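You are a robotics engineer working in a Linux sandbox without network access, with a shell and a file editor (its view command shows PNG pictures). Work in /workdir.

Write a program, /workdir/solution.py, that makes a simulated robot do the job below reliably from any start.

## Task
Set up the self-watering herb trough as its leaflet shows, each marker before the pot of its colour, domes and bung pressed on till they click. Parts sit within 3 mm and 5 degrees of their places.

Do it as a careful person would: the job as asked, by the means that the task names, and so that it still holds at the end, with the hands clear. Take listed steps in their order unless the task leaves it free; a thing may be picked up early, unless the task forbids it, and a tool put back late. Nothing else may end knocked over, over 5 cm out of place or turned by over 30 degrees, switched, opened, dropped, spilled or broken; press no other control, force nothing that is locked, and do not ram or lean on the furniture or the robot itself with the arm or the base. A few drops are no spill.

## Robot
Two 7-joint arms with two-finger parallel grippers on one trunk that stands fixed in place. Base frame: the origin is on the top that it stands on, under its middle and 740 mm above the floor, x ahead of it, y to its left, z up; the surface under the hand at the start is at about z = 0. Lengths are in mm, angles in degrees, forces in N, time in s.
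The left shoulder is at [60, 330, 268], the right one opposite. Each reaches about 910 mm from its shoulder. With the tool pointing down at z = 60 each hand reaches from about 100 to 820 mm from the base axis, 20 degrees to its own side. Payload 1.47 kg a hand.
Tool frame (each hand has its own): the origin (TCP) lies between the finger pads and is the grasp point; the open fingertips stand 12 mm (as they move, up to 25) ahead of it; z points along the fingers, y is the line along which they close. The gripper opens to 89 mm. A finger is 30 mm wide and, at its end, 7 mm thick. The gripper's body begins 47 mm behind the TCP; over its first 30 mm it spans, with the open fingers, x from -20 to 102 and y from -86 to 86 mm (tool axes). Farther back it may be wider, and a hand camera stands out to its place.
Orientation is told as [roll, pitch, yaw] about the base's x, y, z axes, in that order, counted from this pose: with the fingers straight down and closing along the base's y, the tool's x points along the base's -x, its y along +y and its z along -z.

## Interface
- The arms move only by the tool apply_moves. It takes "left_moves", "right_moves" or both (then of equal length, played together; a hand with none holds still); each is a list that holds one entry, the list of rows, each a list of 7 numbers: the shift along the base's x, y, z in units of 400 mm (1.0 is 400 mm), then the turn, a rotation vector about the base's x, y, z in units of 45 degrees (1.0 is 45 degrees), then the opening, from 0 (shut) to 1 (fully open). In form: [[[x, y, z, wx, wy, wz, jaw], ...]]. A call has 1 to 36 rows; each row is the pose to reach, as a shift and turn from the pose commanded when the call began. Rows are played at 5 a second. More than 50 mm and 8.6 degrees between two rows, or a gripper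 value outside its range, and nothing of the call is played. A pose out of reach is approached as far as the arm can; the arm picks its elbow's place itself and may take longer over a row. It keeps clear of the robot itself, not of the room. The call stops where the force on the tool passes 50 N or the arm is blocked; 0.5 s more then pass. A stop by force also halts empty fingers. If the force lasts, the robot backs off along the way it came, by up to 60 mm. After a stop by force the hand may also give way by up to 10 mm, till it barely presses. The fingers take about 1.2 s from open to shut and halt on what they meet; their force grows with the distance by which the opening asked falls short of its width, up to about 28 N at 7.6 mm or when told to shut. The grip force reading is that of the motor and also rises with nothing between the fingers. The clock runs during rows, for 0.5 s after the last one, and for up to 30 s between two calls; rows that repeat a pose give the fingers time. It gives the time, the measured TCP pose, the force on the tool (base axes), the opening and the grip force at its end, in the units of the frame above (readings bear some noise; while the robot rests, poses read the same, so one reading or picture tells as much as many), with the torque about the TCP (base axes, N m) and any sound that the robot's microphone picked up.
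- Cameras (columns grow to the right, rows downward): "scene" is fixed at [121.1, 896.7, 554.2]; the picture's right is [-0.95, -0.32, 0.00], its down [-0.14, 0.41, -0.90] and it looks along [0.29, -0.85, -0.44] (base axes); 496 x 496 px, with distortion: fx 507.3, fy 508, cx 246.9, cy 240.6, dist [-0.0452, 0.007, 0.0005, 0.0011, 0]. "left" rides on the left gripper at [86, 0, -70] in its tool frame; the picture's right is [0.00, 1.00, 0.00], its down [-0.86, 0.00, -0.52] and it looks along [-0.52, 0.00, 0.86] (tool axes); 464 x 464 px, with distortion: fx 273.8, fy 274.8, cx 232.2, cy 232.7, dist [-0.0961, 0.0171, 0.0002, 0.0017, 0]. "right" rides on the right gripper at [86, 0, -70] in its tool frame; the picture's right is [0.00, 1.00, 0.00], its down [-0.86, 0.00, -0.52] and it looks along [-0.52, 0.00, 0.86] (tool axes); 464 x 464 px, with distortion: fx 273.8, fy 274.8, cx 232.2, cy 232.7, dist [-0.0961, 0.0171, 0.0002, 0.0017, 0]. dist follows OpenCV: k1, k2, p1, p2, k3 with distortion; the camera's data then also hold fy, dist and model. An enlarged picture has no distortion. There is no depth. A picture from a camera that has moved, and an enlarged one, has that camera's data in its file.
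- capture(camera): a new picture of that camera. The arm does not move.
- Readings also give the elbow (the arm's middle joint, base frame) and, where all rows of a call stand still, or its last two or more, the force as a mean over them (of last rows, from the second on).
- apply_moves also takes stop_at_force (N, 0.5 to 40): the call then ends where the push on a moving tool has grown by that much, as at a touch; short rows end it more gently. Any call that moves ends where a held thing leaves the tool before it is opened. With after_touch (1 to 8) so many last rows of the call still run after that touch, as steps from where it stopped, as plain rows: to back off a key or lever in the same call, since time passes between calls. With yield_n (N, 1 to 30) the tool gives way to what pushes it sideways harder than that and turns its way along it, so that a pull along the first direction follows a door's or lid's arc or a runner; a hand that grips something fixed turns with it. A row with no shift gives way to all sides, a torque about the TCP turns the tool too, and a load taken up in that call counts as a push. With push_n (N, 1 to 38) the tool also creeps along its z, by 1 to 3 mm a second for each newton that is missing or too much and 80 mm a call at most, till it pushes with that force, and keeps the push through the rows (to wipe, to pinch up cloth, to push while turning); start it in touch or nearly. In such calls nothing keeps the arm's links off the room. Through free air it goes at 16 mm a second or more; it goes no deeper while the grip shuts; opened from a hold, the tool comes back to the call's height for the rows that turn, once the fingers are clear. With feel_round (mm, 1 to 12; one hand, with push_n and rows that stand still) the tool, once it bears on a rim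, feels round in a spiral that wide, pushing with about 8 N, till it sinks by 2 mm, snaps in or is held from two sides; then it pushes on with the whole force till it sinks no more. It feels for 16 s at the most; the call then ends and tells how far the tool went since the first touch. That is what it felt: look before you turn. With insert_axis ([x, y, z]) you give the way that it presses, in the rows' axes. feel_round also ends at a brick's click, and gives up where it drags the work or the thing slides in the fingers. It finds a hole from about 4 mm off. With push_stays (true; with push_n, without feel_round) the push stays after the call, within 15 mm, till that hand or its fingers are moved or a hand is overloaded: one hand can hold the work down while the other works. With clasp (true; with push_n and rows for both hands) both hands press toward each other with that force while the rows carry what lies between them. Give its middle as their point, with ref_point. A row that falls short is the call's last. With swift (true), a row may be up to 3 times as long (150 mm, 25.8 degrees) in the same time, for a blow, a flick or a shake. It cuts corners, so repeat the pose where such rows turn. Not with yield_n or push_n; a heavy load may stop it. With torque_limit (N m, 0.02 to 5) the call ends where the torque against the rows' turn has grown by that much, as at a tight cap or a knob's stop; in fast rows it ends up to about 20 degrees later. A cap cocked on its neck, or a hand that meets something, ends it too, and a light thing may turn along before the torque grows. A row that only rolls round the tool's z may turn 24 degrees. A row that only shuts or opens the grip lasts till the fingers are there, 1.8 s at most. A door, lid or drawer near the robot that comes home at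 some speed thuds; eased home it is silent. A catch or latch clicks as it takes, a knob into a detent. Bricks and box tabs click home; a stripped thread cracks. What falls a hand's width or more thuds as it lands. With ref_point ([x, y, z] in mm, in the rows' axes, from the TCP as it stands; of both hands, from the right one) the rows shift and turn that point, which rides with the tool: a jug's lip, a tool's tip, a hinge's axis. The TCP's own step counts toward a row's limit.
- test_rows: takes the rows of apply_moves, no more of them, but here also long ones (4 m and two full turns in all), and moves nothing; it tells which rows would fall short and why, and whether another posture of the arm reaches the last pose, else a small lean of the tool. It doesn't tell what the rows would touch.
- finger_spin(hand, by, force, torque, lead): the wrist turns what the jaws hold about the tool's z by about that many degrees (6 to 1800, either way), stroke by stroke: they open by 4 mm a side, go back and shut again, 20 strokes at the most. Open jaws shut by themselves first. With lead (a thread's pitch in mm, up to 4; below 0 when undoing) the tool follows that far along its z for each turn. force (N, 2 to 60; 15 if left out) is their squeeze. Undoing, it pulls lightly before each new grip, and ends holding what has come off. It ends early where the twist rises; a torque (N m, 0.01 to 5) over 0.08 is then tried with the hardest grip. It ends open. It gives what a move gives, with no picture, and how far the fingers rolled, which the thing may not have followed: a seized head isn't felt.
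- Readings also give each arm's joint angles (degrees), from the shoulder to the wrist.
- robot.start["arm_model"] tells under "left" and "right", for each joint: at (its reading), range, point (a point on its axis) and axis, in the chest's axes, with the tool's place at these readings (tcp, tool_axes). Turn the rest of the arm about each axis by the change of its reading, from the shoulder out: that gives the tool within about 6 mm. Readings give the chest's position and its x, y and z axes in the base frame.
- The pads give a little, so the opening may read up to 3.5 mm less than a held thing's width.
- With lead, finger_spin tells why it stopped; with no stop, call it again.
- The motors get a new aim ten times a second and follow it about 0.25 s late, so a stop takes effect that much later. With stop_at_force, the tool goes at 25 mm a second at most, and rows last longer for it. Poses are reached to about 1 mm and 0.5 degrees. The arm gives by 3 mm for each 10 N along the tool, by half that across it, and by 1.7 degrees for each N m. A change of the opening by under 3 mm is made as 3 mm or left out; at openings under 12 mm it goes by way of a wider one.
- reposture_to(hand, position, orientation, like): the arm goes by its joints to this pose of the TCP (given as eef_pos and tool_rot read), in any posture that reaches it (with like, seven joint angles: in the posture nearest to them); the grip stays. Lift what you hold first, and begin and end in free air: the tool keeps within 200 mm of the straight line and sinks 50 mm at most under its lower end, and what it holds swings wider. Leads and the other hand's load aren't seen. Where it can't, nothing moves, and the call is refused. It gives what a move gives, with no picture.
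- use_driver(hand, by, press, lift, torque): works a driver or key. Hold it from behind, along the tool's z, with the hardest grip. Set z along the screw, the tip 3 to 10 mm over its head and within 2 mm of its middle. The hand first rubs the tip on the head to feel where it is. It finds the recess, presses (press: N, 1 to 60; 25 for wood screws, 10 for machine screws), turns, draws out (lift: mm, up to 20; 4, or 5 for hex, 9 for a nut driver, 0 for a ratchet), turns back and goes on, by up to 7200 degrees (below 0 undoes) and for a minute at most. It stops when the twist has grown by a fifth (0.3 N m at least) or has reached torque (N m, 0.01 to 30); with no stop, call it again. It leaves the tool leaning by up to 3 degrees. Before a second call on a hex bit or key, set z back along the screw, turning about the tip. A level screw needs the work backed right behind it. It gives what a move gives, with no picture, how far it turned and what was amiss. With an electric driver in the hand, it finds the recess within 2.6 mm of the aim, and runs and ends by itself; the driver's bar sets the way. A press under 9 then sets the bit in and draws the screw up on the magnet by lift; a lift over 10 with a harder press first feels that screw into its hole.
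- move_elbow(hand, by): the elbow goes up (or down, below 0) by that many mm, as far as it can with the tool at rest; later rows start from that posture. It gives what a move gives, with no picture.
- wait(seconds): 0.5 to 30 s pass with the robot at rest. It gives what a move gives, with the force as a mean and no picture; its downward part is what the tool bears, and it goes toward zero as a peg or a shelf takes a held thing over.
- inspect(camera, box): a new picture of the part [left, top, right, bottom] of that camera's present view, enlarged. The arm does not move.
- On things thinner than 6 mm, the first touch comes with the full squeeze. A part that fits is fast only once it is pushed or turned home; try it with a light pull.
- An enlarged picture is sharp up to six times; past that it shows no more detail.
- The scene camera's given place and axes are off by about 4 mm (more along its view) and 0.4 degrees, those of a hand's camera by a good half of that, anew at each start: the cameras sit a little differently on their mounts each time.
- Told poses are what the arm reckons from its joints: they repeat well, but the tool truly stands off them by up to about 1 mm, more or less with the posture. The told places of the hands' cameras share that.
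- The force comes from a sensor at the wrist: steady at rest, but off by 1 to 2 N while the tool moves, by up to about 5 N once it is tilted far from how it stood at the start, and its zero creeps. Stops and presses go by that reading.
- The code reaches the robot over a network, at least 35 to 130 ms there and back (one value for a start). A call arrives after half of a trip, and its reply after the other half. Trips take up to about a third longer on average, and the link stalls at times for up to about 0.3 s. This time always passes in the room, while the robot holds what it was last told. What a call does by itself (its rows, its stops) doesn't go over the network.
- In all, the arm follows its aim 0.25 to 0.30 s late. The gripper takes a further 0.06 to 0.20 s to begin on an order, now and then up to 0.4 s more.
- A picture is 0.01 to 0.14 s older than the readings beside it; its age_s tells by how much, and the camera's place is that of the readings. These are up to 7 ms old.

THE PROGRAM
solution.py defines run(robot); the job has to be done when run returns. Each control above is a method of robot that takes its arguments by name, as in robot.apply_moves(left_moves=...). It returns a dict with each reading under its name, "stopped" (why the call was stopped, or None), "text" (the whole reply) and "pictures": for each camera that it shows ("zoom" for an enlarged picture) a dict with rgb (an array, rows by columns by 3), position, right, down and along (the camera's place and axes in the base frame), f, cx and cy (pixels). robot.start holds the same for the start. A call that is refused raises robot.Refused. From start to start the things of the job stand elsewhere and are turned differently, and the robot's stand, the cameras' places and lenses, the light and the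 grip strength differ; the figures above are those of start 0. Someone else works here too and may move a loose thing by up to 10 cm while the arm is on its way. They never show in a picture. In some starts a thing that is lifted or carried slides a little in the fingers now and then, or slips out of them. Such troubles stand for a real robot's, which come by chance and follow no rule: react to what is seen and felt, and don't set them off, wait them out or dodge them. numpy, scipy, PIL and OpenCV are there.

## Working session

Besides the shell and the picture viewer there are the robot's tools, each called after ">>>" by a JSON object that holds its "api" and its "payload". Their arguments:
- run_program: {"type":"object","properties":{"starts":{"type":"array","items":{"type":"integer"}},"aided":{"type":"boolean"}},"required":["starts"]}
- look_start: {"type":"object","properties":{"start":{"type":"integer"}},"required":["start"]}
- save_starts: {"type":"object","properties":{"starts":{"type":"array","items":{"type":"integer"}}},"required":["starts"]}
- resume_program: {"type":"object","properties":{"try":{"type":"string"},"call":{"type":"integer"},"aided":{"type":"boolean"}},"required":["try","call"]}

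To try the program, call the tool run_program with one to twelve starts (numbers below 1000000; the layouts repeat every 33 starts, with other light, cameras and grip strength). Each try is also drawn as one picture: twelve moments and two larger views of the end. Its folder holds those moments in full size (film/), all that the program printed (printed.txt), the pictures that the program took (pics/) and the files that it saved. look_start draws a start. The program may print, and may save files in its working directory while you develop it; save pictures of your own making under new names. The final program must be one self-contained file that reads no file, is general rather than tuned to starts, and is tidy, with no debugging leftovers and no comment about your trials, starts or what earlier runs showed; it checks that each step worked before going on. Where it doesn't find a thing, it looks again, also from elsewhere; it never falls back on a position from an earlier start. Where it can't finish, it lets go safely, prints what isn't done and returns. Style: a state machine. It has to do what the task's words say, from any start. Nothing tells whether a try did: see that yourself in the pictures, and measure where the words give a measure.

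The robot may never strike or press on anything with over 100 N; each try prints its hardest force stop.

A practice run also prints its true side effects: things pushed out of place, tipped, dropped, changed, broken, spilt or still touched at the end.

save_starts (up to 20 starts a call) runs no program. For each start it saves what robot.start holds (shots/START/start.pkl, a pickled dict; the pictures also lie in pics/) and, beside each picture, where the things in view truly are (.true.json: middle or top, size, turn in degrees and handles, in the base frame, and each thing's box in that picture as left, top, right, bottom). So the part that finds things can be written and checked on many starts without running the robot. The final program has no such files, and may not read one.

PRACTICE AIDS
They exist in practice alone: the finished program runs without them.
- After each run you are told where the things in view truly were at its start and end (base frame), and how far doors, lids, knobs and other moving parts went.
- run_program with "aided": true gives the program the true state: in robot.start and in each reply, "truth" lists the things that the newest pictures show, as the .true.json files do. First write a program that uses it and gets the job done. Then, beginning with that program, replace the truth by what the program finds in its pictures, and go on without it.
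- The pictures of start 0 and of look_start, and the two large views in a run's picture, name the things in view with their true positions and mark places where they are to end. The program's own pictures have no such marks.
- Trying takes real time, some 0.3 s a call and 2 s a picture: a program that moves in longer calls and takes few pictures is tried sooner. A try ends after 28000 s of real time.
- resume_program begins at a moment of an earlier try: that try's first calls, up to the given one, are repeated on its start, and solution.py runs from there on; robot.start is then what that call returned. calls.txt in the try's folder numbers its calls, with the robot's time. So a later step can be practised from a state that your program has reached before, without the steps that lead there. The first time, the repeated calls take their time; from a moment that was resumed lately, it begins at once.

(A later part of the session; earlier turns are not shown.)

```bash
cd /workdir; cat src/75_fit.py; cat dev/bench.py; cat /tmp/t9.py
```

```text
# ---------------------------------------------------------------- how a part stands or sits

ROCKER = (0, 0, 6)    # a marker rocks about this point in its slot
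LEAN_WHEN_SET, LEAN_AT_END = 2.8, 4.0


def fit_standing(view, part, reach, pivot=(0, 0, 0)):
    """Measures a part that stands about where it is thought to; None if it isn't there."""
    kind, axes = part.kind, part.pose[:3, :3]
    tilt, turns = 1.0 if kind in IN_BLOCKS else 0.2, bool(kind.period or part.askew)
    loose = (3, 3, 0.8, 4 if kind is MARKER else tilt, tilt, 3 * turns)
    if part.askew:
        axes, pivot, loose = np.eye(3), kind.middle, (3, 3, 0.8, 1, 1, 3)
    starts = [moved(part.pose, turn=UP * k * reach / 5, pivot=pivot) for k in (0, -1, 1, -2, 2)[:1 + 4 * turns]]
    T, _ = search([view], kind.shape, starts, reach, max(1.0, reach / 12))
    T, share = refine([view], kind.shape, T, loose, prior=part.pose, axes=axes, pivot=pivot)
    score = match([view], kind.shape, T)
    note("sight", kind, [view], T, part.pose, score, share)
    return T if share > 0.43 + reach / 200 and score > 0.35 else None


def fit_deck(views, level):
    """The deck's pose, where an end or a side of it may lie on the trough's rim."""
    axes, rise = level[:3, :3], UP * (RIM - LEDGE) / 2
    starts = [level] + [moved(level, rise, axes @ turn)
                        for turn in ((0, 2.6, 0), (0, -2.6, 0), (7, 0, 0), (-7, 0, 0))]
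    T, _ = search(views, DECK.shape, starts, 6, 1)
    return refine(views, DECK.shape, T, (3, 3, 2, 1, 1, 3))[0]


def fit_lean(views, home):
    """The pose of a marker that stands in its slot and may lean."""
    axes = home[:3, :3]
    starts = [moved(home, turn=axes[:, 0] * lean, pivot=ROCKER) for lean in np.arange(-9, 9.1, 0.75)]
    T, _ = search(views, MARKER.shape, starts, 1.5, 0.75, [axes[:, 0]])
    return refine(views, MARKER.shape, T, (0.7, 0.1, 0.15, 4, 0.5, 1.5), (0.8, 0.6, 0.5), axes=axes,
                  pivot=ROCKER)[0]


def near_seat(kind, T, home):
    off = apply(inv(home) @ T, kind.hold) - kind.hold
    return norm(off[:2]) < 4 and off[2] < kind.proud


def sits_well(kind, T, home, lean=LEAN_WHEN_SET):
    return (near_seat(kind, T, home) and tilt_of(inv(home) @ T) < (1.2 if kind is DECK else lean)
            and (not kind.period or abs(wrap(yaw_of(T) - yaw_of(home), kind.period)) < 5))


# ---------------------------------------------------------------- how a fallen part lies

TILTS = {WICK: (0, 45, 75, 90), FLOAT: (0, 45, 75, 90), BUNG: (0, 25, 90, 155, 180), POT: (0, 25, 55, 79, 100),
         MARKER: (0, 22, 45, 68, 90, 112, 135, 160, 180), DOME: (0, 25, 60, 90, 113, 133, 160)}
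LEAST_SCORES = {DECK: 0.55, WICK: 0.7, FLOAT: 0.4, BUNG: 0.55, POT: 0.45, MARKER: 0.55, DOME: 0.3}

# Points that show a part's colour however it lies.
CORES = {kind: line((0, 0, low), (0, 0, high), (high - low) / 7)[:, :3] for kind, low, high in
         ((WICK, 3, 64), (FLOAT, 3, 82), (BUNG, 6, 18), (DOME, 50, 60))}
CORES.update({POT: circle(27.5, 44)[::4], DECK: border(274, 88, PLATE)[::8],
              MARKER: np.vstack([box_points((-19, 0, 29), (19, 0, 45), 19), box_points(4 * UP, 22 * UP, 6)])})


def ways_to_lie(kind, yaw):
    """Sets of like turns in which the part may have come to rest; a deck keeps about its yaw."""
    if kind is DECK:
        return [[rotvec((0, 0, yaw + turn)) @ rotvec((roll, pitch, 0))
                 for turn in range(-24, 25, 6) for pitch in (0, -10, 10)] for roll in (0, -22, 22, -45, 45)]
    return [[rotvec((0, 0, turn)) @ rotvec((tilt, 0, 0)) @ rotvec((0, 0, roll))
             for turn in range(0, 360 if tilt % 180 else 1, 10) for roll in range(0, kind.period or 1, 30 if tilt else 10)]
            for tilt in TILTS[kind]]


def fit_freely(views, kind, T):
    """Fits a pose that may be off by some millimetres and some ten degrees, in any way."""
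    for step in (2.4, 2.4, 1.2, 1.2):
        angle = step * (1.25 if kind is DECK else 2.5)
        starts = [moved(T, turn=t, pivot=kind.middle) for t in angle * np.r_[[0 * UP], np.eye(3), -np.eye(3)]]
        T, _ = search(views, kind.shape, starts, 2 * step, step, np.diag([1, 1, 2]))
    return refine(views, kind.shape, T, (3, 3, 5, 5, 5, 5), pivot=kind.middle)[0]


def clash(a, b):
    """Whether the first part would lie in the second."""
    if b.kind is DECK:
        x, y, z = apply(inv(b.pose), a.middle)
        return a.askew and abs(x) < 146 and abs(y) < 53 and z < PLATE + min(a.kind.size[1], 12) - 4
    along = np.linspace(0.3, 1.7, 8)[:, None] if a.kind is b.kind else np.ones((1, 1))
    A, B = (apply(p.pose, along * p.kind.middle) for p in (a, b))
    return norm(A[:, None] - B).min() < 0.55 * (a.kind.size[1] + b.kind.size[1]) + 2


def hue_in(view, wood, part):
    """How far each pixel has the part's colour; a wick tells from the deck only by being lighter."""
    tones, lighter = tones_of(view) - wood, 1
    if part.kind is WICK:
        light = cv2.blur(tones[..., 0], (5, 5))
        lighter = np.clip(cv2.morphologyEx(light, cv2.MORPH_TOPHAT, np.ones((41, 41))) / 0.25, 0, 1)
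        tones[..., 0] = np.minimum(tones[..., 0], TONES["wick"][0][0])
    return cv2.blur(likeness(tones, part.tone) * lighter, (7, 7))


def colour_spots(views, hues, lead):
    """The lead's place, and the two near it where all the views show the most of the part's colour."""
    spots, ticks = [lead.middle[:2]], np.arange(-96, 97, 4)
    grid = np.dstack(np.meshgrid(ticks, ticks, [0], indexing="ij")).astype(float) + (*spots[0], 0)
    shown = np.max([np.prod([sample(hue, view.project(grid + z * UP)) for view, hue in zip(views, hues)], 0)
                    for z in range(2, 140, 6)], 0)
    for peak in peaks_of(cv2.GaussianBlur(shown, (0, 0), 2), 9, 0.02):
        if len(spots) < 3 and all(np.abs(grid[peak][:2] - spot).max() > 16 for spot in spots):
            spots.append(grid[peak][:2])
    return spots


def fits_near(views, screens, wood, lead):
    """The ways in which the views show a part lying near where the lead has it, best first."""
    kind, fits = lead.kind, []
    reach, step = (77, 7) if kind is DECK else (32, 4)
    shifts = box_points((-reach, -reach, 0), (reach, reach, 28 if kind is DECK else 44), step) * (1, 1, 3)
    screened = [view.behind(screens) for view in views]
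    hues = [hue_in(view, wood, lead) for view in views]
    spots = [lead.middle[:2]] if kind is DECK else colour_spots(views, hues, lead)

    def colour(T, shifts):
        core = apply(T, CORES[kind]) + shifts[:, None]
        return np.mean([sample(hue, view.project(core)) for view, hue in zip(views, hues)], (0, 2))

    for spot, turns in itertools.product(spots, ways_to_lie(kind, yaw_of(lead.pose))):
        rough = []
        for turn in turns:
            T = pose((*spot, 4), turn) @ pose(-kind.middle)
            hue = colour(T, shifts)
            likely = np.argsort(-hue)[:None if kind in (DOME, DECK) else 200]
            edges = sum(agreement(view, kind.shape, T, shifts[likely], step / 2.5, 64)[0] for view in views)
            scores = edges * (hue[likely] + (0.5 if kind is DOME else 0.1))
            rough.append((scores.max(), moved(T, shifts[likely[scores.argmax()]])))
        for _, T in sorted(rough, key=lambda entry: -entry[0])[:3]:
            T = fit_freely(screened, kind, T)
            shown = sum(len(view.trace(kind.shape, T)[0]) for view in screened)
            whole = sum(len(kind.shape.outline(apply(inv(T), view.eye))) for view in views)
            edges = match(screened, kind.shape, T) * min(1, 2.2 * shown / whole)
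            hue, lowest = colour(T, np.zeros((1, 3)))[0], lowest_of(kind, T)
            note("fit", kind, T, edges, hue, lowest)
            score = edges * (0.5 + hue)
            if lowest > -4 and edges > 0.42 and score > LEAST_SCORES[kind] and (hue > 0.15 or kind is DOME):
                fits.append((score, righted(kind, raised(T, -lowest) if lowest < 2.5 else T)))
    return [Part(kind, T, lead.herb, fallen=True) for _, T in sorted(fits, key=lambda fit: -fit[0])]
# usage: bench.py make | bench.py k n [filter]  -> part k of n of the study benchmark
import sys; sys.path.insert(0,"/workdir/dev")
from fall import *
def cases():
    for r in sorted(glob.glob('runs/03[3-9]*')+glob.glob('runs/0[4-9]*')):
        if not os.path.exists(r+'/log.pkl'): continue
        for l in pickle.load(open(r+'/log.pkl','rb')):
            if l['tag']=='study' and l['truth']: yield os.path.basename(r),l
def job_of(run,l):
    start=int(run.split('start')[1])%33
    class R: pass
    R.start=pickle.load(open(f'shots/{start}/start.pkl','rb'))
    J=Job(R); k=KN[l['kind']]; st=shot_truth(start)
    tr=[t for t in l['truth']+st if t['name']=='stoneware trough'][0]
    J.trough=Part(TROUGH,standing(*tr['centre'][:2],0,-90+wrap(tr['yaw']+90,180)))
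    if k is not DECK: J.steps[0].part=Part(DECK,J.trough.pose@J.steps[0].seat)
    P=[Part(kind_of(t['name']),tpose(t)) for t in st if kind_of(t['name']) in IN_BLOCKS]
    for p in P: J.fixtures+=fixed_prisms(p,P)
    want=[]
    for t in l['truth']:
        kk=kind_of(t['name'])
        if not kk or kk is TROUGH or (kk is DECK and k is not DECK): continue
        upright=t['tilt']<10 or (kk in STICKS and t['tilt']>170)
        if kk is k and l['herb'] in t['name'] and not upright: want.append(t)
        elif upright and kk is not DECK:
            p=Part(kk,standing(*t['centre'][:2],t['centre'][2]-(31 if kk is DOME else 38 if kk is POT else kk.size[3]/2),t['yaw']))
            seat=[s for s in J.steps if s.kind is kk and J.deck and norm((J.deck.pose@s.seat-p.pose)[:3,3])<8]
            if seat: seat[0].part=p
            elif kk is k and l['herb'] in t['name'] and (kk not in IN_BLOCKS or t['centre'][2]-kk.size[3]/2<2) : want.append(t)
            else: J.loose.append(p)
    return J,want
def test(run,l,plan=True):
    J,want=job_of(run,l); k=KN[l['kind']]; lead=Part(k,l['lead'],l['herb']); arm=J.arms[0]; arm.wood=l['wood']
    V=[View(p,c,[(Blocky([],[(a-.3,b+.3) for a,b in s]),t) for s,t in sc]) for p,c,sc in l['views']]
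    c=time.time(); part=J.make_out(V,arm,lead); s=f"{run} #{l['n']} {l['herb']}{k.name} {time.time()-c:.0f}s"
    t=min(want,key=lambda t:norm((lead.middle-t['centre'])[:2])) if want else None
    if t: s+=f" true {t['centre']} t{t['tilt']} d{norm((lead.middle-t['centre'])[:2]):.0f}"
    if part is None: return s+(' MISS' if t and norm((lead.middle-t['centre'])[:2])<110 else ' none'),J,None
    e=min([norm(part.middle-t['centre']) for t in want]+[999]); s+=f" -> {part.middle.round()} t{tilt_of(part.pose):.0f} {'ok' if e<13 else 'FALSE'}"
    if plan and part.lying:
        J.loose.append(part); P=sorted((p for arm in J.arms for p in plans_to_rescue(arm,J.room(arm,part),part)),key=lambda p:p.cost)
        s+=f" c{P[0].cost:.0f} w{P[0].width}" if P and P[0].cost<100 else ' NOPLAN'
    return s,J,part
def get(run,n): return [l for l in load(run) if l['tag']=='study' and l['n']==n][0]
if __name__=='__main__':
    for i,(run,l) in enumerate(cases()):
        if i%int(sys.argv[2])==int(sys.argv[1]) and (len(sys.argv)<4 or re.search(sys.argv[3],f"{run} #{l['n']} {l['kind']}")): print(test(run,l)[0],flush=True)
import sys; sys.path.insert(0,"/workdir/dev")
from bench import *
l=get('035_start8',17); J,want=job_of('035_start8',l); lead=Part(WICK,l['lead'])
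V=[View(p,c,[(Blocky([],[(a-.3,b+.3) for a,b in s]),t) for s,t in sc]) for p,c,sc in l['views']]
hues=[cv2.blur(likeness(tones_of(v)-l['wood'],'wick'),(7,7)) for v in V]
print(lead.middle,colour_spots(V,hues,lead),l['wood'])
for v in V:
    t=tones_of(v)-l['wood']; print([sample(t,v.project(np.array([[p]],float)))[0,0] for p in ((348,85,60),(325,115,48),(300,30,0),(250,100,0))])
cv2.imwrite('/tmp/a.png',np.hstack([h*255 for h in hues]))
dv.note=lambda tag,*a: print(tag,apply(a[1],a[0].middle),round(tilt_of(a[1])),np.round(a[2:],2))
fits_near(V,J.screens(J.arms[0],lead),l['wood'],lead)
```

```bash
cd /workdir; cat src/50_arm.py
```

```text
# ---------------------------------------------------------------- arms

JAW, FELL_SHORT = 88.8, "fell short"
DOWN = np.diag([1.0, -1.0, -1.0])
MOUNT = pose((85.6, 0, -69.8), rotvec((0, -31.12, 0)) @ rotvec((0, 0, 90)))
UPPER_ARM, FOREARM, WRIST_OUT, WRIST_BACK = 297.7, 351.2, 76.0, 247.0


def fingertip(opening):
    """How far the fingertips stand ahead of the TCP."""
    return np.sqrt(55 ** 2 - (opening / 2 - 8) ** 2) - 29.5


def finger_boxes(opening):
    """Fingers and their links, in the tool's frame."""
    h, tip = opening / 2, fingertip(opening)
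    sides = [(15, h, h + 8, tip - 11, tip), (15, h, h + 13, tip - 44, tip - 11),
             (19, h, h + 22, tip - 50, tip - 38), (19, h, h + 32, tip - 62, tip - 49),
             (20, 0, h + 42, -100, tip - 62)]
    return [((-x, min(s * a, s * b), low), (x, max(s * a, s * b), high))
            for x, a, b, low, high in sides for s in (-1, 1)]


def finger_edges():
    """The edges of the open fingers that the hand's camera sees."""
    edges = []
    for s in (-1, 1):
        h = s * JAW / 2
        edges += [line((-12, h, 11.65), (11, h, 11.7), 0.7),
                  line((-14.4, h, 8), (-14.4, h, -14), 0.7),
                  line((14.1, h + s * 2.8, 12.8), (14.1, h + s * 6, 12.8), 0.3),
                  line((15.1, h + s * 7.7, 8), (15.1, h + s * 7.7, -2), 0.7),
                  line((10.1, h + s * 12.35, -3), (10.1, h + s * 12.45, -16), 0.7)]
    return Blocky(edges)


def facing_of(tool):
    """The side of the hand that its camera is on."""
    return heading(tool[:3, 1]) + 90


def ramp(value, easy, hard):
    """0 on the easy side, 1 at the hard limit, and prohibitive past it."""
    t = np.maximum((value - easy) / (hard - easy), 0)
    return np.where(t > 1, 100 * t, t * t)


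def between(a, b, step):
    """Poses along the straight way from a to b."""
    shift, turn = b[:3, 3] - a[:3, 3], turn_between(a, b)
    n = int(max(1, np.ceil(norm(shift) / step), np.ceil(norm(turn) / 7.5)))
    return [moved(a, shift * k / n, turn * k / n) for k in range(1, n + 1)]


def through(stops, step):
    return [T for a, b in zip(stops, stops[1:]) for T in between(a, b, step)]


class Link:
    """The robot and its latest readings."""

    def __init__(self, robot):
        self.robot, self.last, self.clicks = robot, robot.start, 0

    def call(self, control, **arguments):
        self.last = getattr(self.robot, control)(**arguments)
        self.clicks += bool(re.search(r"heard:.*(snap|click)", self.last["text"]))
        return self.last


class Arm:
    def __init__(self, link, name):
        start = link.robot.start
        self.link, self.name, self.side = link, name, 1 if name == "left" else -1
        self.shoulder, self.far_shoulder = (
            start["chest position"] + start["arm_model"][n]["point"][0] @ np.array(start["chest axes"])
            for n in (name, "right" if name == "left" else "left"))
        self.lens = View(start["pictures"][name], MOUNT)
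        self.mount, self.jaw, self.asked = MOUNT, JAW, self.tool
        self.wood = None    # the table's tone in this hand's camera

    def read(self, what):
        return np.array(self.link.last[f"{self.name}_{what}"], float)

    @property
    def tool(self):
        turn = Rotation.from_euler("xyz", self.read("tool_rot"), degrees=True).as_matrix()
        return pose(self.read("eef_pos"), turn @ np.diag([-1.0, 1.0, -1.0]))

    @property
    def leaning(self):
        """Whether the elbow has strayed to one side."""
        return abs(self.read("joint angles")[2]) > 35

    # reach

    def posture(self, T):
        """Joint angles with the elbow up, and the wrist's distance from the shoulder."""
        axis = T[:3, 2]
        flange = T[:3, 3] - WRIST_BACK * axis - self.shoulder
        forearm = unit(flange * (1, 1, 0))
        for _ in range(4):
            out = unit(forearm - (forearm @ axis) * axis)
            wrist = flange - WRIST_OUT * out
            span = norm(wrist)
            d = np.clip(span, 130, UPPER_ARM + FOREARM - 1)
            lift = np.arccos((UPPER_ARM ** 2 + d * d - FOREARM ** 2) / (2 * UPPER_ARM * d))
            fold = np.arccos((UPPER_ARM ** 2 + FOREARM ** 2 - d * d) / (2 * UPPER_ARM * FOREARM))
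            q2 = 79.8 - np.degrees(lift + np.arcsin(wrist[2] / span))
            q4 = 202.9 - np.degrees(fold)
            slope = np.radians(q2 + q4)
            forearm = np.sin(slope) * unit(wrist * (1, 1, 0)) + np.cos(slope) * UP
        swing = np.degrees(np.arctan2(out @ T[:3, 1], out @ T[:3, 0]))
        q6 = np.degrees(np.arccos(np.clip(forearm @ axis, -1, 1)))
        return np.array([-self.side * heading(wrist), q2, 0, q4, 0, q6, self.side * swing]), span

    def strain(self, T):
        """How near the pose takes the arm to the ends of its joints, or to the other arm."""
        joints, span = self.posture(T)
        apart = norm((apply(T, (0, 0, -130)) - self.far_shoulder)[:2])
        return float(2 * ramp(span, 175, 105) + 2 * ramp(span, 590, 645) + 3 * ramp(apart, 250, 160)
                     + 3 * ramp(abs(joints[6]), 120, 181) + 10 * (abs(joints[6]) > 170) + ramp(joints[5], 25, 10))

    def polar(self, T):
        """Radius, bearing, and the camera's side counted from outward."""
        arm = T[:2, 3] - self.shoulder[:2]
        joint, now = self.side * self.posture(T)[0][6], self.side * self.read("joint angles")[6]
        if min(abs(joint), abs(now)) > 160:
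            joint = now + wrap(joint - now)
        return np.array([norm(arm), heading(arm), joint + wrap(facing_of(T) - heading(arm) - joint)])

    def at(self, radius, bearing, swing, z, tilt=DOWN):
        spot = self.shoulder + rotvec((0, 0, bearing))[:, 0] * radius
        return pose((*spot[:2], z), rotvec((0, 0, bearing + swing)) @ tilt)

    def lookout(self, radius, bearing, z):
        return self.at(radius, self.side * bearing, 0, z)

    def arc(self, start, end, height, pull, count):
        """Poses round the shoulder, none below that height, drawn in by pull half way."""
        a, b = (np.r_[self.polar(T), max(T[2, 3], height)] for T in (start, end))
        tilts = [pose(rot=rotvec((0, 0, -facing_of(T))) @ T[:3, :3]) for T in (start, end)]
        lean, way = turn_between(*tilts), []
        for t in np.linspace(0, 1, count):
            radius, bearing, swing, z = a + t * (b - a)
            radius = max(radius - pull * np.sin(np.pi * t), min(a[0], b[0], 300))
            way.append(self.at(radius, bearing, swing, z, rotvec(lean * t) @ tilts[0][:3, :3]))
        return way

    def route(self, start, end, height, pull):
        """Up, over and down, in steps that the robot takes as rows."""
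        way = self.arc(start, end, height, pull, 41)
        kept = [start, way[0]]
        for T, after in zip(way[1:], way[2:]):
            if len(between(kept[-1], after, 45)) > 1:
                kept.append(T)
        return through(kept + [way[-1], end], 45)

    # moves

    def row(self, T):
        return [*((T[:3, 3] - self.asked[:3, 3]) / 400).tolist(),
                *(turn_between(self.asked, T) / 45).tolist(), self.jaw / JAW]

    def reaches(self, stops, height):
        """Asks the robot whether the arm gets to these poses in turn, going over at that height."""
        way = []
        for start, end in zip([self.asked, *stops], stops):
            way += [*self.arc(start, end, height, 0, 6), end]
        rows = np.array([self.row(T) for T in way])
        for before, turn in zip(rows[:, 3:6], rows[1:, 3:6]):
            turn[:] = min(turn, turn - 360 / 45 * unit(turn), key=lambda way_round: norm(way_round - before))
        reply = self.link.robot.test_rows(**{f"{self.name}_moves": [rows.tolist()]})
        return "fall short" not in reply["text"]

    def play(self, poses, settle=2, **options):
        """Goes through the poses; returns why it didn't get to the last one, or None."""
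        poses = list(poses) + [poses[-1]] * settle
        while poses:
            rows = []
            while poses and len(rows) < 36 and norm(turn_between(self.asked, poses[0])) < 165:
                T = poses.pop(0)
                rows.append(self.row(T))
            reply = self.link.call("apply_moves", **{f"{self.name}_moves": [rows]}, **options)
            miss, twist = self.tool[:3, 3] - T[:3, 3], turn_between(T, self.tool)
            self.asked = moved(T, 0.25 * miss, 0.25 * twist)
            if reply["stopped"] or norm(miss) > 2 or norm(twist) > 1.5:
                self.asked = self.tool
            if reply["stopped"] or norm(miss) > 8 or norm(twist) > 5:
                return reply["stopped"] or FELL_SHORT
        return None

    def move(self, T, step=40.0, **options):
        return self.play(between(self.asked, T, step), **options)

    def grip(self, opening):
        self.jaw = float(np.clip(opening, 0, JAW))
        self.play([self.asked])
        return float(self.read("opening"))

    def holds(self, width):
        return max(width - 7, width / 2) < self.read("opening") < width + 3

    def reposture(self, T):
        """Goes by the joints to the pose, elbow up."""
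        turn = Rotation.from_matrix(T[:3, :3] @ np.diag([-1.0, 1.0, -1.0]))
        try:
            self.link.call("reposture_to", hand=self.name, position=T[:3, 3].tolist(),
                           orientation=turn.as_euler("xyz", degrees=True).tolist(),
                           like=self.posture(T)[0].tolist())
        except self.link.robot.Refused:
            return False
        self.asked = moved(T, *((self.tool[:3, 3] - T[:3, 3]) / 4, turn_between(T, self.tool) / 4))
        return True

    # pictures

    def fingers(self):
        return Blocky([], finger_boxes(self.read("opening") - 2)), self.tool

    def look(self, points=None):
        """The whole view of the hand's camera, or the part of it round the points enlarged."""
        tool, robot = self.tool, self.link.robot
        screens = [self.fingers()]
        if points is None:
            return View(robot.capture(camera=self.name)["pictures"][self.name], tool @ self.mount, screens)
        uv = self.lens.project(apply(MOUNT @ inv(tool @ self.mount), points))
        uv, full = np.clip(uv, 0, self.lens.size), self.lens.size.min()
        if np.ptp(uv, axis=0).max() > 0.9 * full:
            return self.look()
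        half = np.clip(np.ptp(uv, axis=0).max() / 2, full / 12, full / 2)
        middle = np.clip((uv.min(0) + uv.max(0)) / 2, half, self.lens.size - half)
        box = np.r_[middle - half, middle + half].round().astype(int).tolist()
        return View(robot.inspect(camera=self.name, box=box)["pictures"]["zoom"], tool @ self.mount, screens)

    def calibrate(self):
        """Finds where the camera sits from its view of the open fingers."""
        shape, tool = finger_edges(), self.tool
        views = [self.look(apply(tool, box_points((-22, y - 16, -24), (22, y + 16, 20), 50)))
                 for y in (-50, 50)]
        views = [view.seen_from(MOUNT) for view in views]
        starts = [pose(MOUNT[:3, 2] * along) for along in range(-9, 10)]
        T, _ = search(views, shape, starts, 4, 0.5, MOUNT[:3, :2].T)
        T, share = refine(views, shape, T, (3, 3, 3, 0.15, 0.15, 0.15), (1, 0.7, 0.5, 0.3))
        if share > 0.7:
            self.mount = inv(T) @ MOUNT
        return share > 0.7
```

```bash
cd /workdir; cat src/60_plan.py
```

```text
# ---------------------------------------------------------------- room and grasps
# An obstacle is an upright prism: (pose, (half length, half width, corner radius, height)).

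CAMERA_BOX, BODY_BOX = ((64, -20, -95), (102, 20, -47)), ((-42, -64, -150), (64, 64, -80))
WRIST_BOX = ((-36, -36, -290), (36, 36, -170))
BEYOND_TABLE = standing(1282, 0), (500, 2000, 0, 1000)


@functools.cache
def hand_points(opening):
    """Points all over the hand, its camera and the wrist."""
    points = [box_points(low, high, 5 if low[2] > -5 else 8 if high[2] > -10 else 14)
              for low, high in finger_boxes(opening)]
    return np.vstack(points + [box_points(*CAMERA_BOX, 14), box_points(*BODY_BOX, 26),
                               box_points(*WRIST_BOX, 40)])


def part_points(kind):
    a, b, _, height = kind.size
    return box_points((-a, -b, 0), (a, b, height), 30)


def lowest_of(kind, T):
    return apply(T, kind.shape.edges[:, :3])[:, 2].min()


def post(xy, radius, height):
    return standing(*xy), (radius, radius, radius, height)


def prism_over(points):
    (x, y), (length, width), yaw = cv2.minAreaRect(points[:, :2].astype(np.float32))
    return standing(x, y, 0, yaw), (length / 2, width / 2, 0, points[:, 2].max())


def footprint(part):
    if part.askew:
        return prism_over(apply(part.pose, np.r_[part.kind.shape.edges[:, :3], [2 * part.kind.middle]]))
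    return part.pose, part.kind.size


def prisms_of(part):
    T = part.pose
    if part.kind is TROUGH:
        return ([(T, (154, 61, 5, LEDGE + PLATE - 1))]
                + [(T @ standing(0, y), (154, 4.1, 0, RIM)) for y in (-56.9, 56.9)]
                + [(T @ standing(x, 0), (4.1, 61, 0, RIM)) for x in (-149.9, 149.9)])
    if part.kind is POT and not part.askew:
        return [(T, (30, 30, 30, 53)), (T, (23, 23, 23, 76))]
    return [footprint(part)]


def deck_prisms(T):
    """The collars and sockets on the deck."""
    return ([(T @ standing(x, MARKER_ROW), (11, 6, 2, 20)) for x in STATIONS]
            + [(T @ standing(x, POT_ROW, 0, yaw) @ standing(25.8, 0), (1.3, 8, 0, 18))
               for x in STATIONS for yaw in range(0, 360, 36)])


def hand_prisms(arm):
    boxes = finger_boxes(arm.read("opening")) + [BODY_BOX, WRIST_BOX]
    return [prism_over(apply(arm.tool, box_points(*box, 400))) for box in boxes]


def fixed_prisms(part, found):
    """What stays on the table: the leaflet, as a flight of steps, and the blocks that parts stand in."""
    T = part.pose
    if part.kind is LEAFLET:
        return [(T @ standing(0, 8.5 * k), (210, 97 - 8.5 * k, 0, 33.2 * (k + 1))) for k in range(8)]
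    if part.kind is MARKER:
        return [(T, (42, 20, 0, 17))]
    if part.kind in STICKS:
        row = [(p.pose - T)[:3, 3] for p in found if p.kind in STICKS and 0 < gap(p.pose, T) < 160]
        return [(standing(*T[:3, 3], heading(max(row, key=norm))), (26, 21, 0, 17)) if row
                else (T, (30, 30, 30, 17))]
    return []


class Room:
    def __init__(self, prisms):
        self.middle = np.array([T[:2, 3] for T, _ in prisms])[:, None]
        self.axes = np.array([rotvec((0, 0, yaw_of(T)))[:2, :2] for T, _ in prisms])
        sizes = np.array([size for _, size in prisms], float)
        self.core, self.corner = (sizes[:, :2] - sizes[:, 2:3])[:, None], sizes[:, 2:3]
        self.top = sizes[:, 3:] + np.array([[T[2, 3]] for T, _ in prisms])

    def crowding(self, points, easy, hard):
        """How hard the points are pressed for room."""
        beside = norm(np.maximum(np.abs((points[:, :2] - self.middle) @ self.axes) - self.core, 0))
        beside, above = beside - self.corner, points[:, 2] - self.top
        free = np.where((beside > 0) & (above > 0), np.hypot(beside, above), np.maximum(beside, above))
        return float(ramp(free.min(1), easy, hard).sum())


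def best_route(arm, room, end, load):
    """The lowest and most direct way to the pose for the hand and its load (points in the tool's frame)."""
    start, routes, points = arm.asked, [], np.vstack([hand_points(arm.jaw), load])
    low, overhang = min(start[2, 3], end[2, 3]), load[norm(load[:, :2]) > 85]

    def cost_at(T):
        by_shoulder = ramp(norm(apply(T, overhang) - arm.shoulder), 170, 135).max(initial=0)
        return room.crowding(apply(T, points), 30, 1) + by_shoulder + 0.3 * arm.strain(T)

    for extra, rise, pull in sorted((rise + pull, rise, pull) for rise in range(0, 320, 35)
                                    for pull in (0, 80, 180)):
        way = arm.route(start, end, low + rise, pull)
        routes.append((max(cost_at(T) for T in way if T[2, 3] > low + rise - 1) + extra / 800, way))
        if min(cost for cost, _ in routes) <= extra / 800 + 0.02:
            break
    return min(routes, key=lambda route: route[0])[1]


def tips_at(point, facing, lean, opening):
    """The tool's pose with its fingertips at the point; facing is the side that the camera is on."""
    turn = rotvec((0, 0, facing)) @ rotvec((0, lean, 0)) @ DOWN
    return pose(point - turn[:, 2] * fingertip(opening), turn)


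@dataclass(eq=False)
class Plan:
    cost: float
    arm: Arm
    part: Part
    grasp: np.ndarray        # the tool's pose in the part's frame
    width: float             # between the pads
    spread: float            # the opening with which the hand comes to the part
    lean: float              # of the tool against the part's axis
    seat: np.ndarray = None  # where the part goes, and how it is turned there
    hands_over: bool = False

    @property
    def way(self):
        return self.arm, self.width, round(self.lean / 5), round(self.grasp[2, 3] / 3)

    @property
    def rescue(self):
        """Whether the part is only picked up, to be handed over or laid aside."""
        return self.seat is None

    @property
    def edge_on(self):
        """Whether the hand's camera sees no more than the edge of the part that it holds."""
        return self.width < 5

    def short_by(self, distance):
        """The tool's pose on its way to the grasp."""
        T = self.part.pose @ self.grasp
        return moved(T, distance * (-T[:3, 2] if self.rescue else self.part.pose[:3, 2]))


def grips_on(kind):
    """Ways to hold a part: width, place of the fingertips, sides for the camera, and a cost."""
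    if kind is MARKER:
        return [(kind.width, kind.hold, (0, 180), 0), (46, (0, 0, 29), (90, 270), 12)]
    return [(kind.width, kind.hold, range(0, 360, 15), 0)]


def plans_for(arm, here, there, part, base, seat):
    """For each grip and lean the best way to bring the part to a seat in the base's frame."""
    kind, plans = part.kind, []
    leans = (0, 10, 20, -12) + ((-6, 15, 25, 30, -18, -25) if kind is MARKER else ())

    def cost(room, T, points, rise):
        radius, _, swing = arm.polar(T)
        strain = max(arm.strain(T), arm.strain(raised(T, rise))) + radius / 1500 + abs(swing) / 2000
        slant = max(180 - tilt_of(T) - 30, 0) / 15
        return strain + slant ** 2 + (room.crowding(apply(T, points), 14, 0.3) if strain < 50 else 0)

    for width, hold, facings, price in grips_on(kind):
        taking, leaving = hand_points(width + 16), hand_points(max(width + 8, 13))
        for lean in leans:
            tips = np.array(hold) + UP * 12 * abs(np.sin(np.radians(lean)))
            grasps = {f: tips_at(tips, f, lean, width) for f in facings}
            take = {f: cost(here, part.pose @ G, taking, 70) for f, G in grasps.items()}
            leave = {f: cost(there, base @ seat @ G, leaving, kind.travel + 60) for f, G in grasps.items()}
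            total, a, b = min((take[a] + leave[b], a, b) for a in facings for b in facings
                              if (b - a) % (kind.period or 15) == 0)
            plans.append(Plan(total + price + (lean / 20) ** 2, arm, part, grasps[a], width, width + 16, lean,
                              seat @ standing(0, 0, 0, b - a)))
    return plans


# How a fallen part may be pinched: the part's axis along which the fingers close (ACROSS: any but z),
# the width and the height there, how far the fingertips go past, and whether its top stays free.
X, Y, Z, ACROSS = range(4)
PINCHES = {
    DECK: [],
    WICK: [(ACROSS, 14, z, 5, True) for z in (20, 8, -4)] + [(Z, 67, 33.5, 5, False)],
    FLOAT: [(ACROSS, 12, z, 4.5, True) for z in (28, 12, -4)],
    BUNG: [(ACROSS, 24, -8.5, 8, True), (ACROSS, 32, 15, 7, False), (Z, 22, 11, 7, False)],
    POT: [(ACROSS, 49.5, 10, 10, True), (ACROSS, 60, 43, 10, False)],
    MARKER: [(X, 12, 9, 3.5, True), (X, 46, 37, 3.5, False), (Z, 48, 24, 3.5, False), (Y, 2.8, 37, 2, False)],
    DOME: [(ACROSS, 60, 15, 10, True), (ACROSS, 16, 62, 6, False)],
}


def end_for_end(kind):
    return pose(2 * kind.middle, DOWN)


def righted(kind, T):
    """A stick is alike at both ends, so its pose can always point up."""
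    return T @ end_for_end(kind) if kind in STICKS and T[2, 2] < 0 else T


def pinches_on(arm, part):
    """All the pinches from about above, priced without regard to reach and room."""
    kind = part.kind
    ends = [part.pose] + [part.pose @ end_for_end(kind)] * (kind in STICKS)
    for T, (rank, (axis, width, height, depth, by_foot)) in itertools.product(ends, enumerate(PINCHES[kind])):
        lines = ([T[:3, :3] @ rotvec((0, 0, heading(T[2]) + turn))[:, 1] for turn in range(0, 360, 12)]
                 if axis == ACROSS else [T[:3, axis], -T[:3, axis]])
        for y, pitch in itertools.product([y for y in lines if abs(y[2]) < 0.65], range(-40, 41, 10)):
            z = rotvec(y * pitch) @ unit(y * y[2] - UP)
            x = np.cross(y, z)
            lean = heading((-z @ T[:3, 2], -x @ T[:3, 2]))
            hands_over = by_foot and 77 < lean < 113
            price = rank + 10 * (1 + z[2]) + (((lean - 90) / 25) ** 2 if hands_over else 9)
            for slide, less, play in itertools.product((0,) if by_foot else (0, -10, 10), (0, 2.5), (11, 6)):
                tcp = apply(T, UP * height) + slide * x + (depth - less - fingertip(width)) * z
                yield Plan(price + abs(slide) / 5 + less + (11 - play) / 2, arm, part,
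                           inv(part.pose) @ pose(tcp, np.c_[x, y, z]), width, width + play, lean, None, hands_over)


def plans_to_rescue(arm, room, part):
    """The best few ways to pick up a fallen part; held by its foot, it can be handed over upright."""
    best = {}
    for plan in sorted(pinches_on(arm, part), key=lambda plan: plan.cost):
        if sum(other.cost < plan.cost for other in best.values()) >= 6:
            break
        T = plan.short_by(0)
        plan.cost += max(arm.strain(T), arm.strain(plan.short_by(65)))
        if plan.cost < 100:
            plan.cost += 9 * room.crowding(apply(T, hand_points(plan.spread) - 3.5 * UP), 7, -1.5)
            best[plan.way] = min(plan, best.get(plan.way, plan), key=lambda plan: plan.cost)
    return list(best.values())


def way_out(room, plan):
    """The direction in which a fallen part is lifted: up, or aslant from under something."""
    points = np.vstack([apply(plan.short_by(0), hand_points(plan.width)),
                        apply(plan.part.pose, part_points(plan.part.kind))])
    ways = [UP] + [rotvec((0, 0, turn)) @ unit(np.array([1, 0, 1])) for turn in range(0, 360, 30)]
    return min(ways, key=lambda way: sum(room.crowding(points + d * way, 4, 0.3) for d in (10, 25)) - 9 * way[2])


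def handing_poses(plan):
    """The tool's pose in which the part stands upright in the air, and the one it comes from."""
    spot, facing = np.array([290, -10 * plan.arm.side, 330]), 45 * plan.arm.side
    return (tips_at(spot, facing, min(plan.lean, 95), plan.width),
            tips_at(spot + 230 * rotvec((0, 0, facing))[:, 0], facing, 0, plan.width))


def corner_first(T):
    """The deck's way into the trough: a corner dips in and finds the walls, then the rest follows."""
    tipped = moved(T, turn=T[:3, :3] @ (-7, -2.5, 0), pivot=(-145, 52, 0))
    inward = T[:3, :3] @ (1, -1, 0)
    return [moved(S, aside * inward + height * UP)
            for S, aside, height in ((tipped, 3, 19), (tipped, 3, 6), (tipped, -1.8, 6), (T, -1.8, 5))]


def plan_rest(arm, room, plan, held, home):
    """Where to put the held part down: where it stood, else on a free stretch of the table."""
    kind, hand, options = plan.part.kind, hand_points(plan.width + 8), []
    ground = np.vstack([ring(0, 0, 10, radius, 12)[:, :3] for radius in (20, 45, 70)])
    spots = [standing(*arm.lookout(radius, bearing, 0)[:2, 3]) for radius in (260, 340, 420)
             for bearing in range(-60, 31, 15)]
    spots = sorted(((20 + room.crowding(apply(T, ground), 60, 0.3), T) for T in spots), key=lambda s: s[0])[:3]
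    attitudes = [(0, np.eye(4))]
    if plan.rescue:
        turned = [pose(rot=rotvec(plan.short_by(0)[:3, 1] * turn) @ plan.part.pose[:3, :3]) @ pose(-kind.middle)
                  for turn in range(-80, 81, 20)]
        attitudes = [(((tilt_of(T) - (120 if kind is DOME else 90)) / 20) ** 2, raised(T, -lowest_of(kind, T))) for T in turned]
    else:
        spots.append((0, home))
    for (cost, spot), (price, attitude), yaw in itertools.product(spots, attitudes, range(0, 360, kind.period or 45)):
        T = spot @ standing(0, 0, 0, yaw) @ attitude
        tool = T @ inv(held)
        cost += price + arm.strain(tool) + 5 * (1 + tool[2, 2])
        options.append((cost + room.crowding(apply(tool, hand - 3.5 * UP), 14, 0.3), T))
    return min(options, key=lambda option: option[0])[1]


def viewpoint(point, facing, height):
    """The tool's pose with its camera that far above the point and a little to one side."""
    side = rotvec((0, 0, facing))
    return pose(point + side @ (0.36 * height - MOUNT[0, 3], 0, height + MOUNT[2, 3]), side @ DOWN)


def plan_study(rooms, point, height):
    """The cost, the arm and three poses from which it sees the point from all round."""
    points, options = hand_points(0), []
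    for arm, more, turn, swing in itertools.product(rooms, (0, 50, 110), range(-120, 121, 20), (95, 55, 30)):
        facing = heading(point - arm.shoulder) + turn
        poses = [viewpoint(point, facing + side * swing, height + more) for side in (-1, 0, 1)]
        cost = sum(arm.strain(T) + rooms[arm].crowding(apply(T, points), 25, 8) for T in poses)
        cost += more / 50 + abs(turn) / 200 - swing / 10 + gap(pose(point), pose(arm.shoulder)) / 2000
        options.append((cost, arm, poses))
    return min(options, key=lambda option: option[0])


def plan_press(rooms, top, at_hand):
    """Chooses the arm and the pose in which its shut fingertips rest on the point."""
    points, options = hand_points(0), []
    for arm, lean, facing in itertools.product(rooms, (0, 10, -10), range(0, 360, 15)):
        T = tips_at(top, facing, lean, 0)
        cost = (max(arm.strain(T), arm.strain(raised(T, 50))) + abs(lean) / 4 + (arm is not at_hand)
                + rooms[arm].crowding(apply(T, points), 14, 0.3) + abs(arm.polar(T)[2]) / 500)
        options.append((cost, arm, T))
    return min(options, key=lambda option: option[0])[1:]
```

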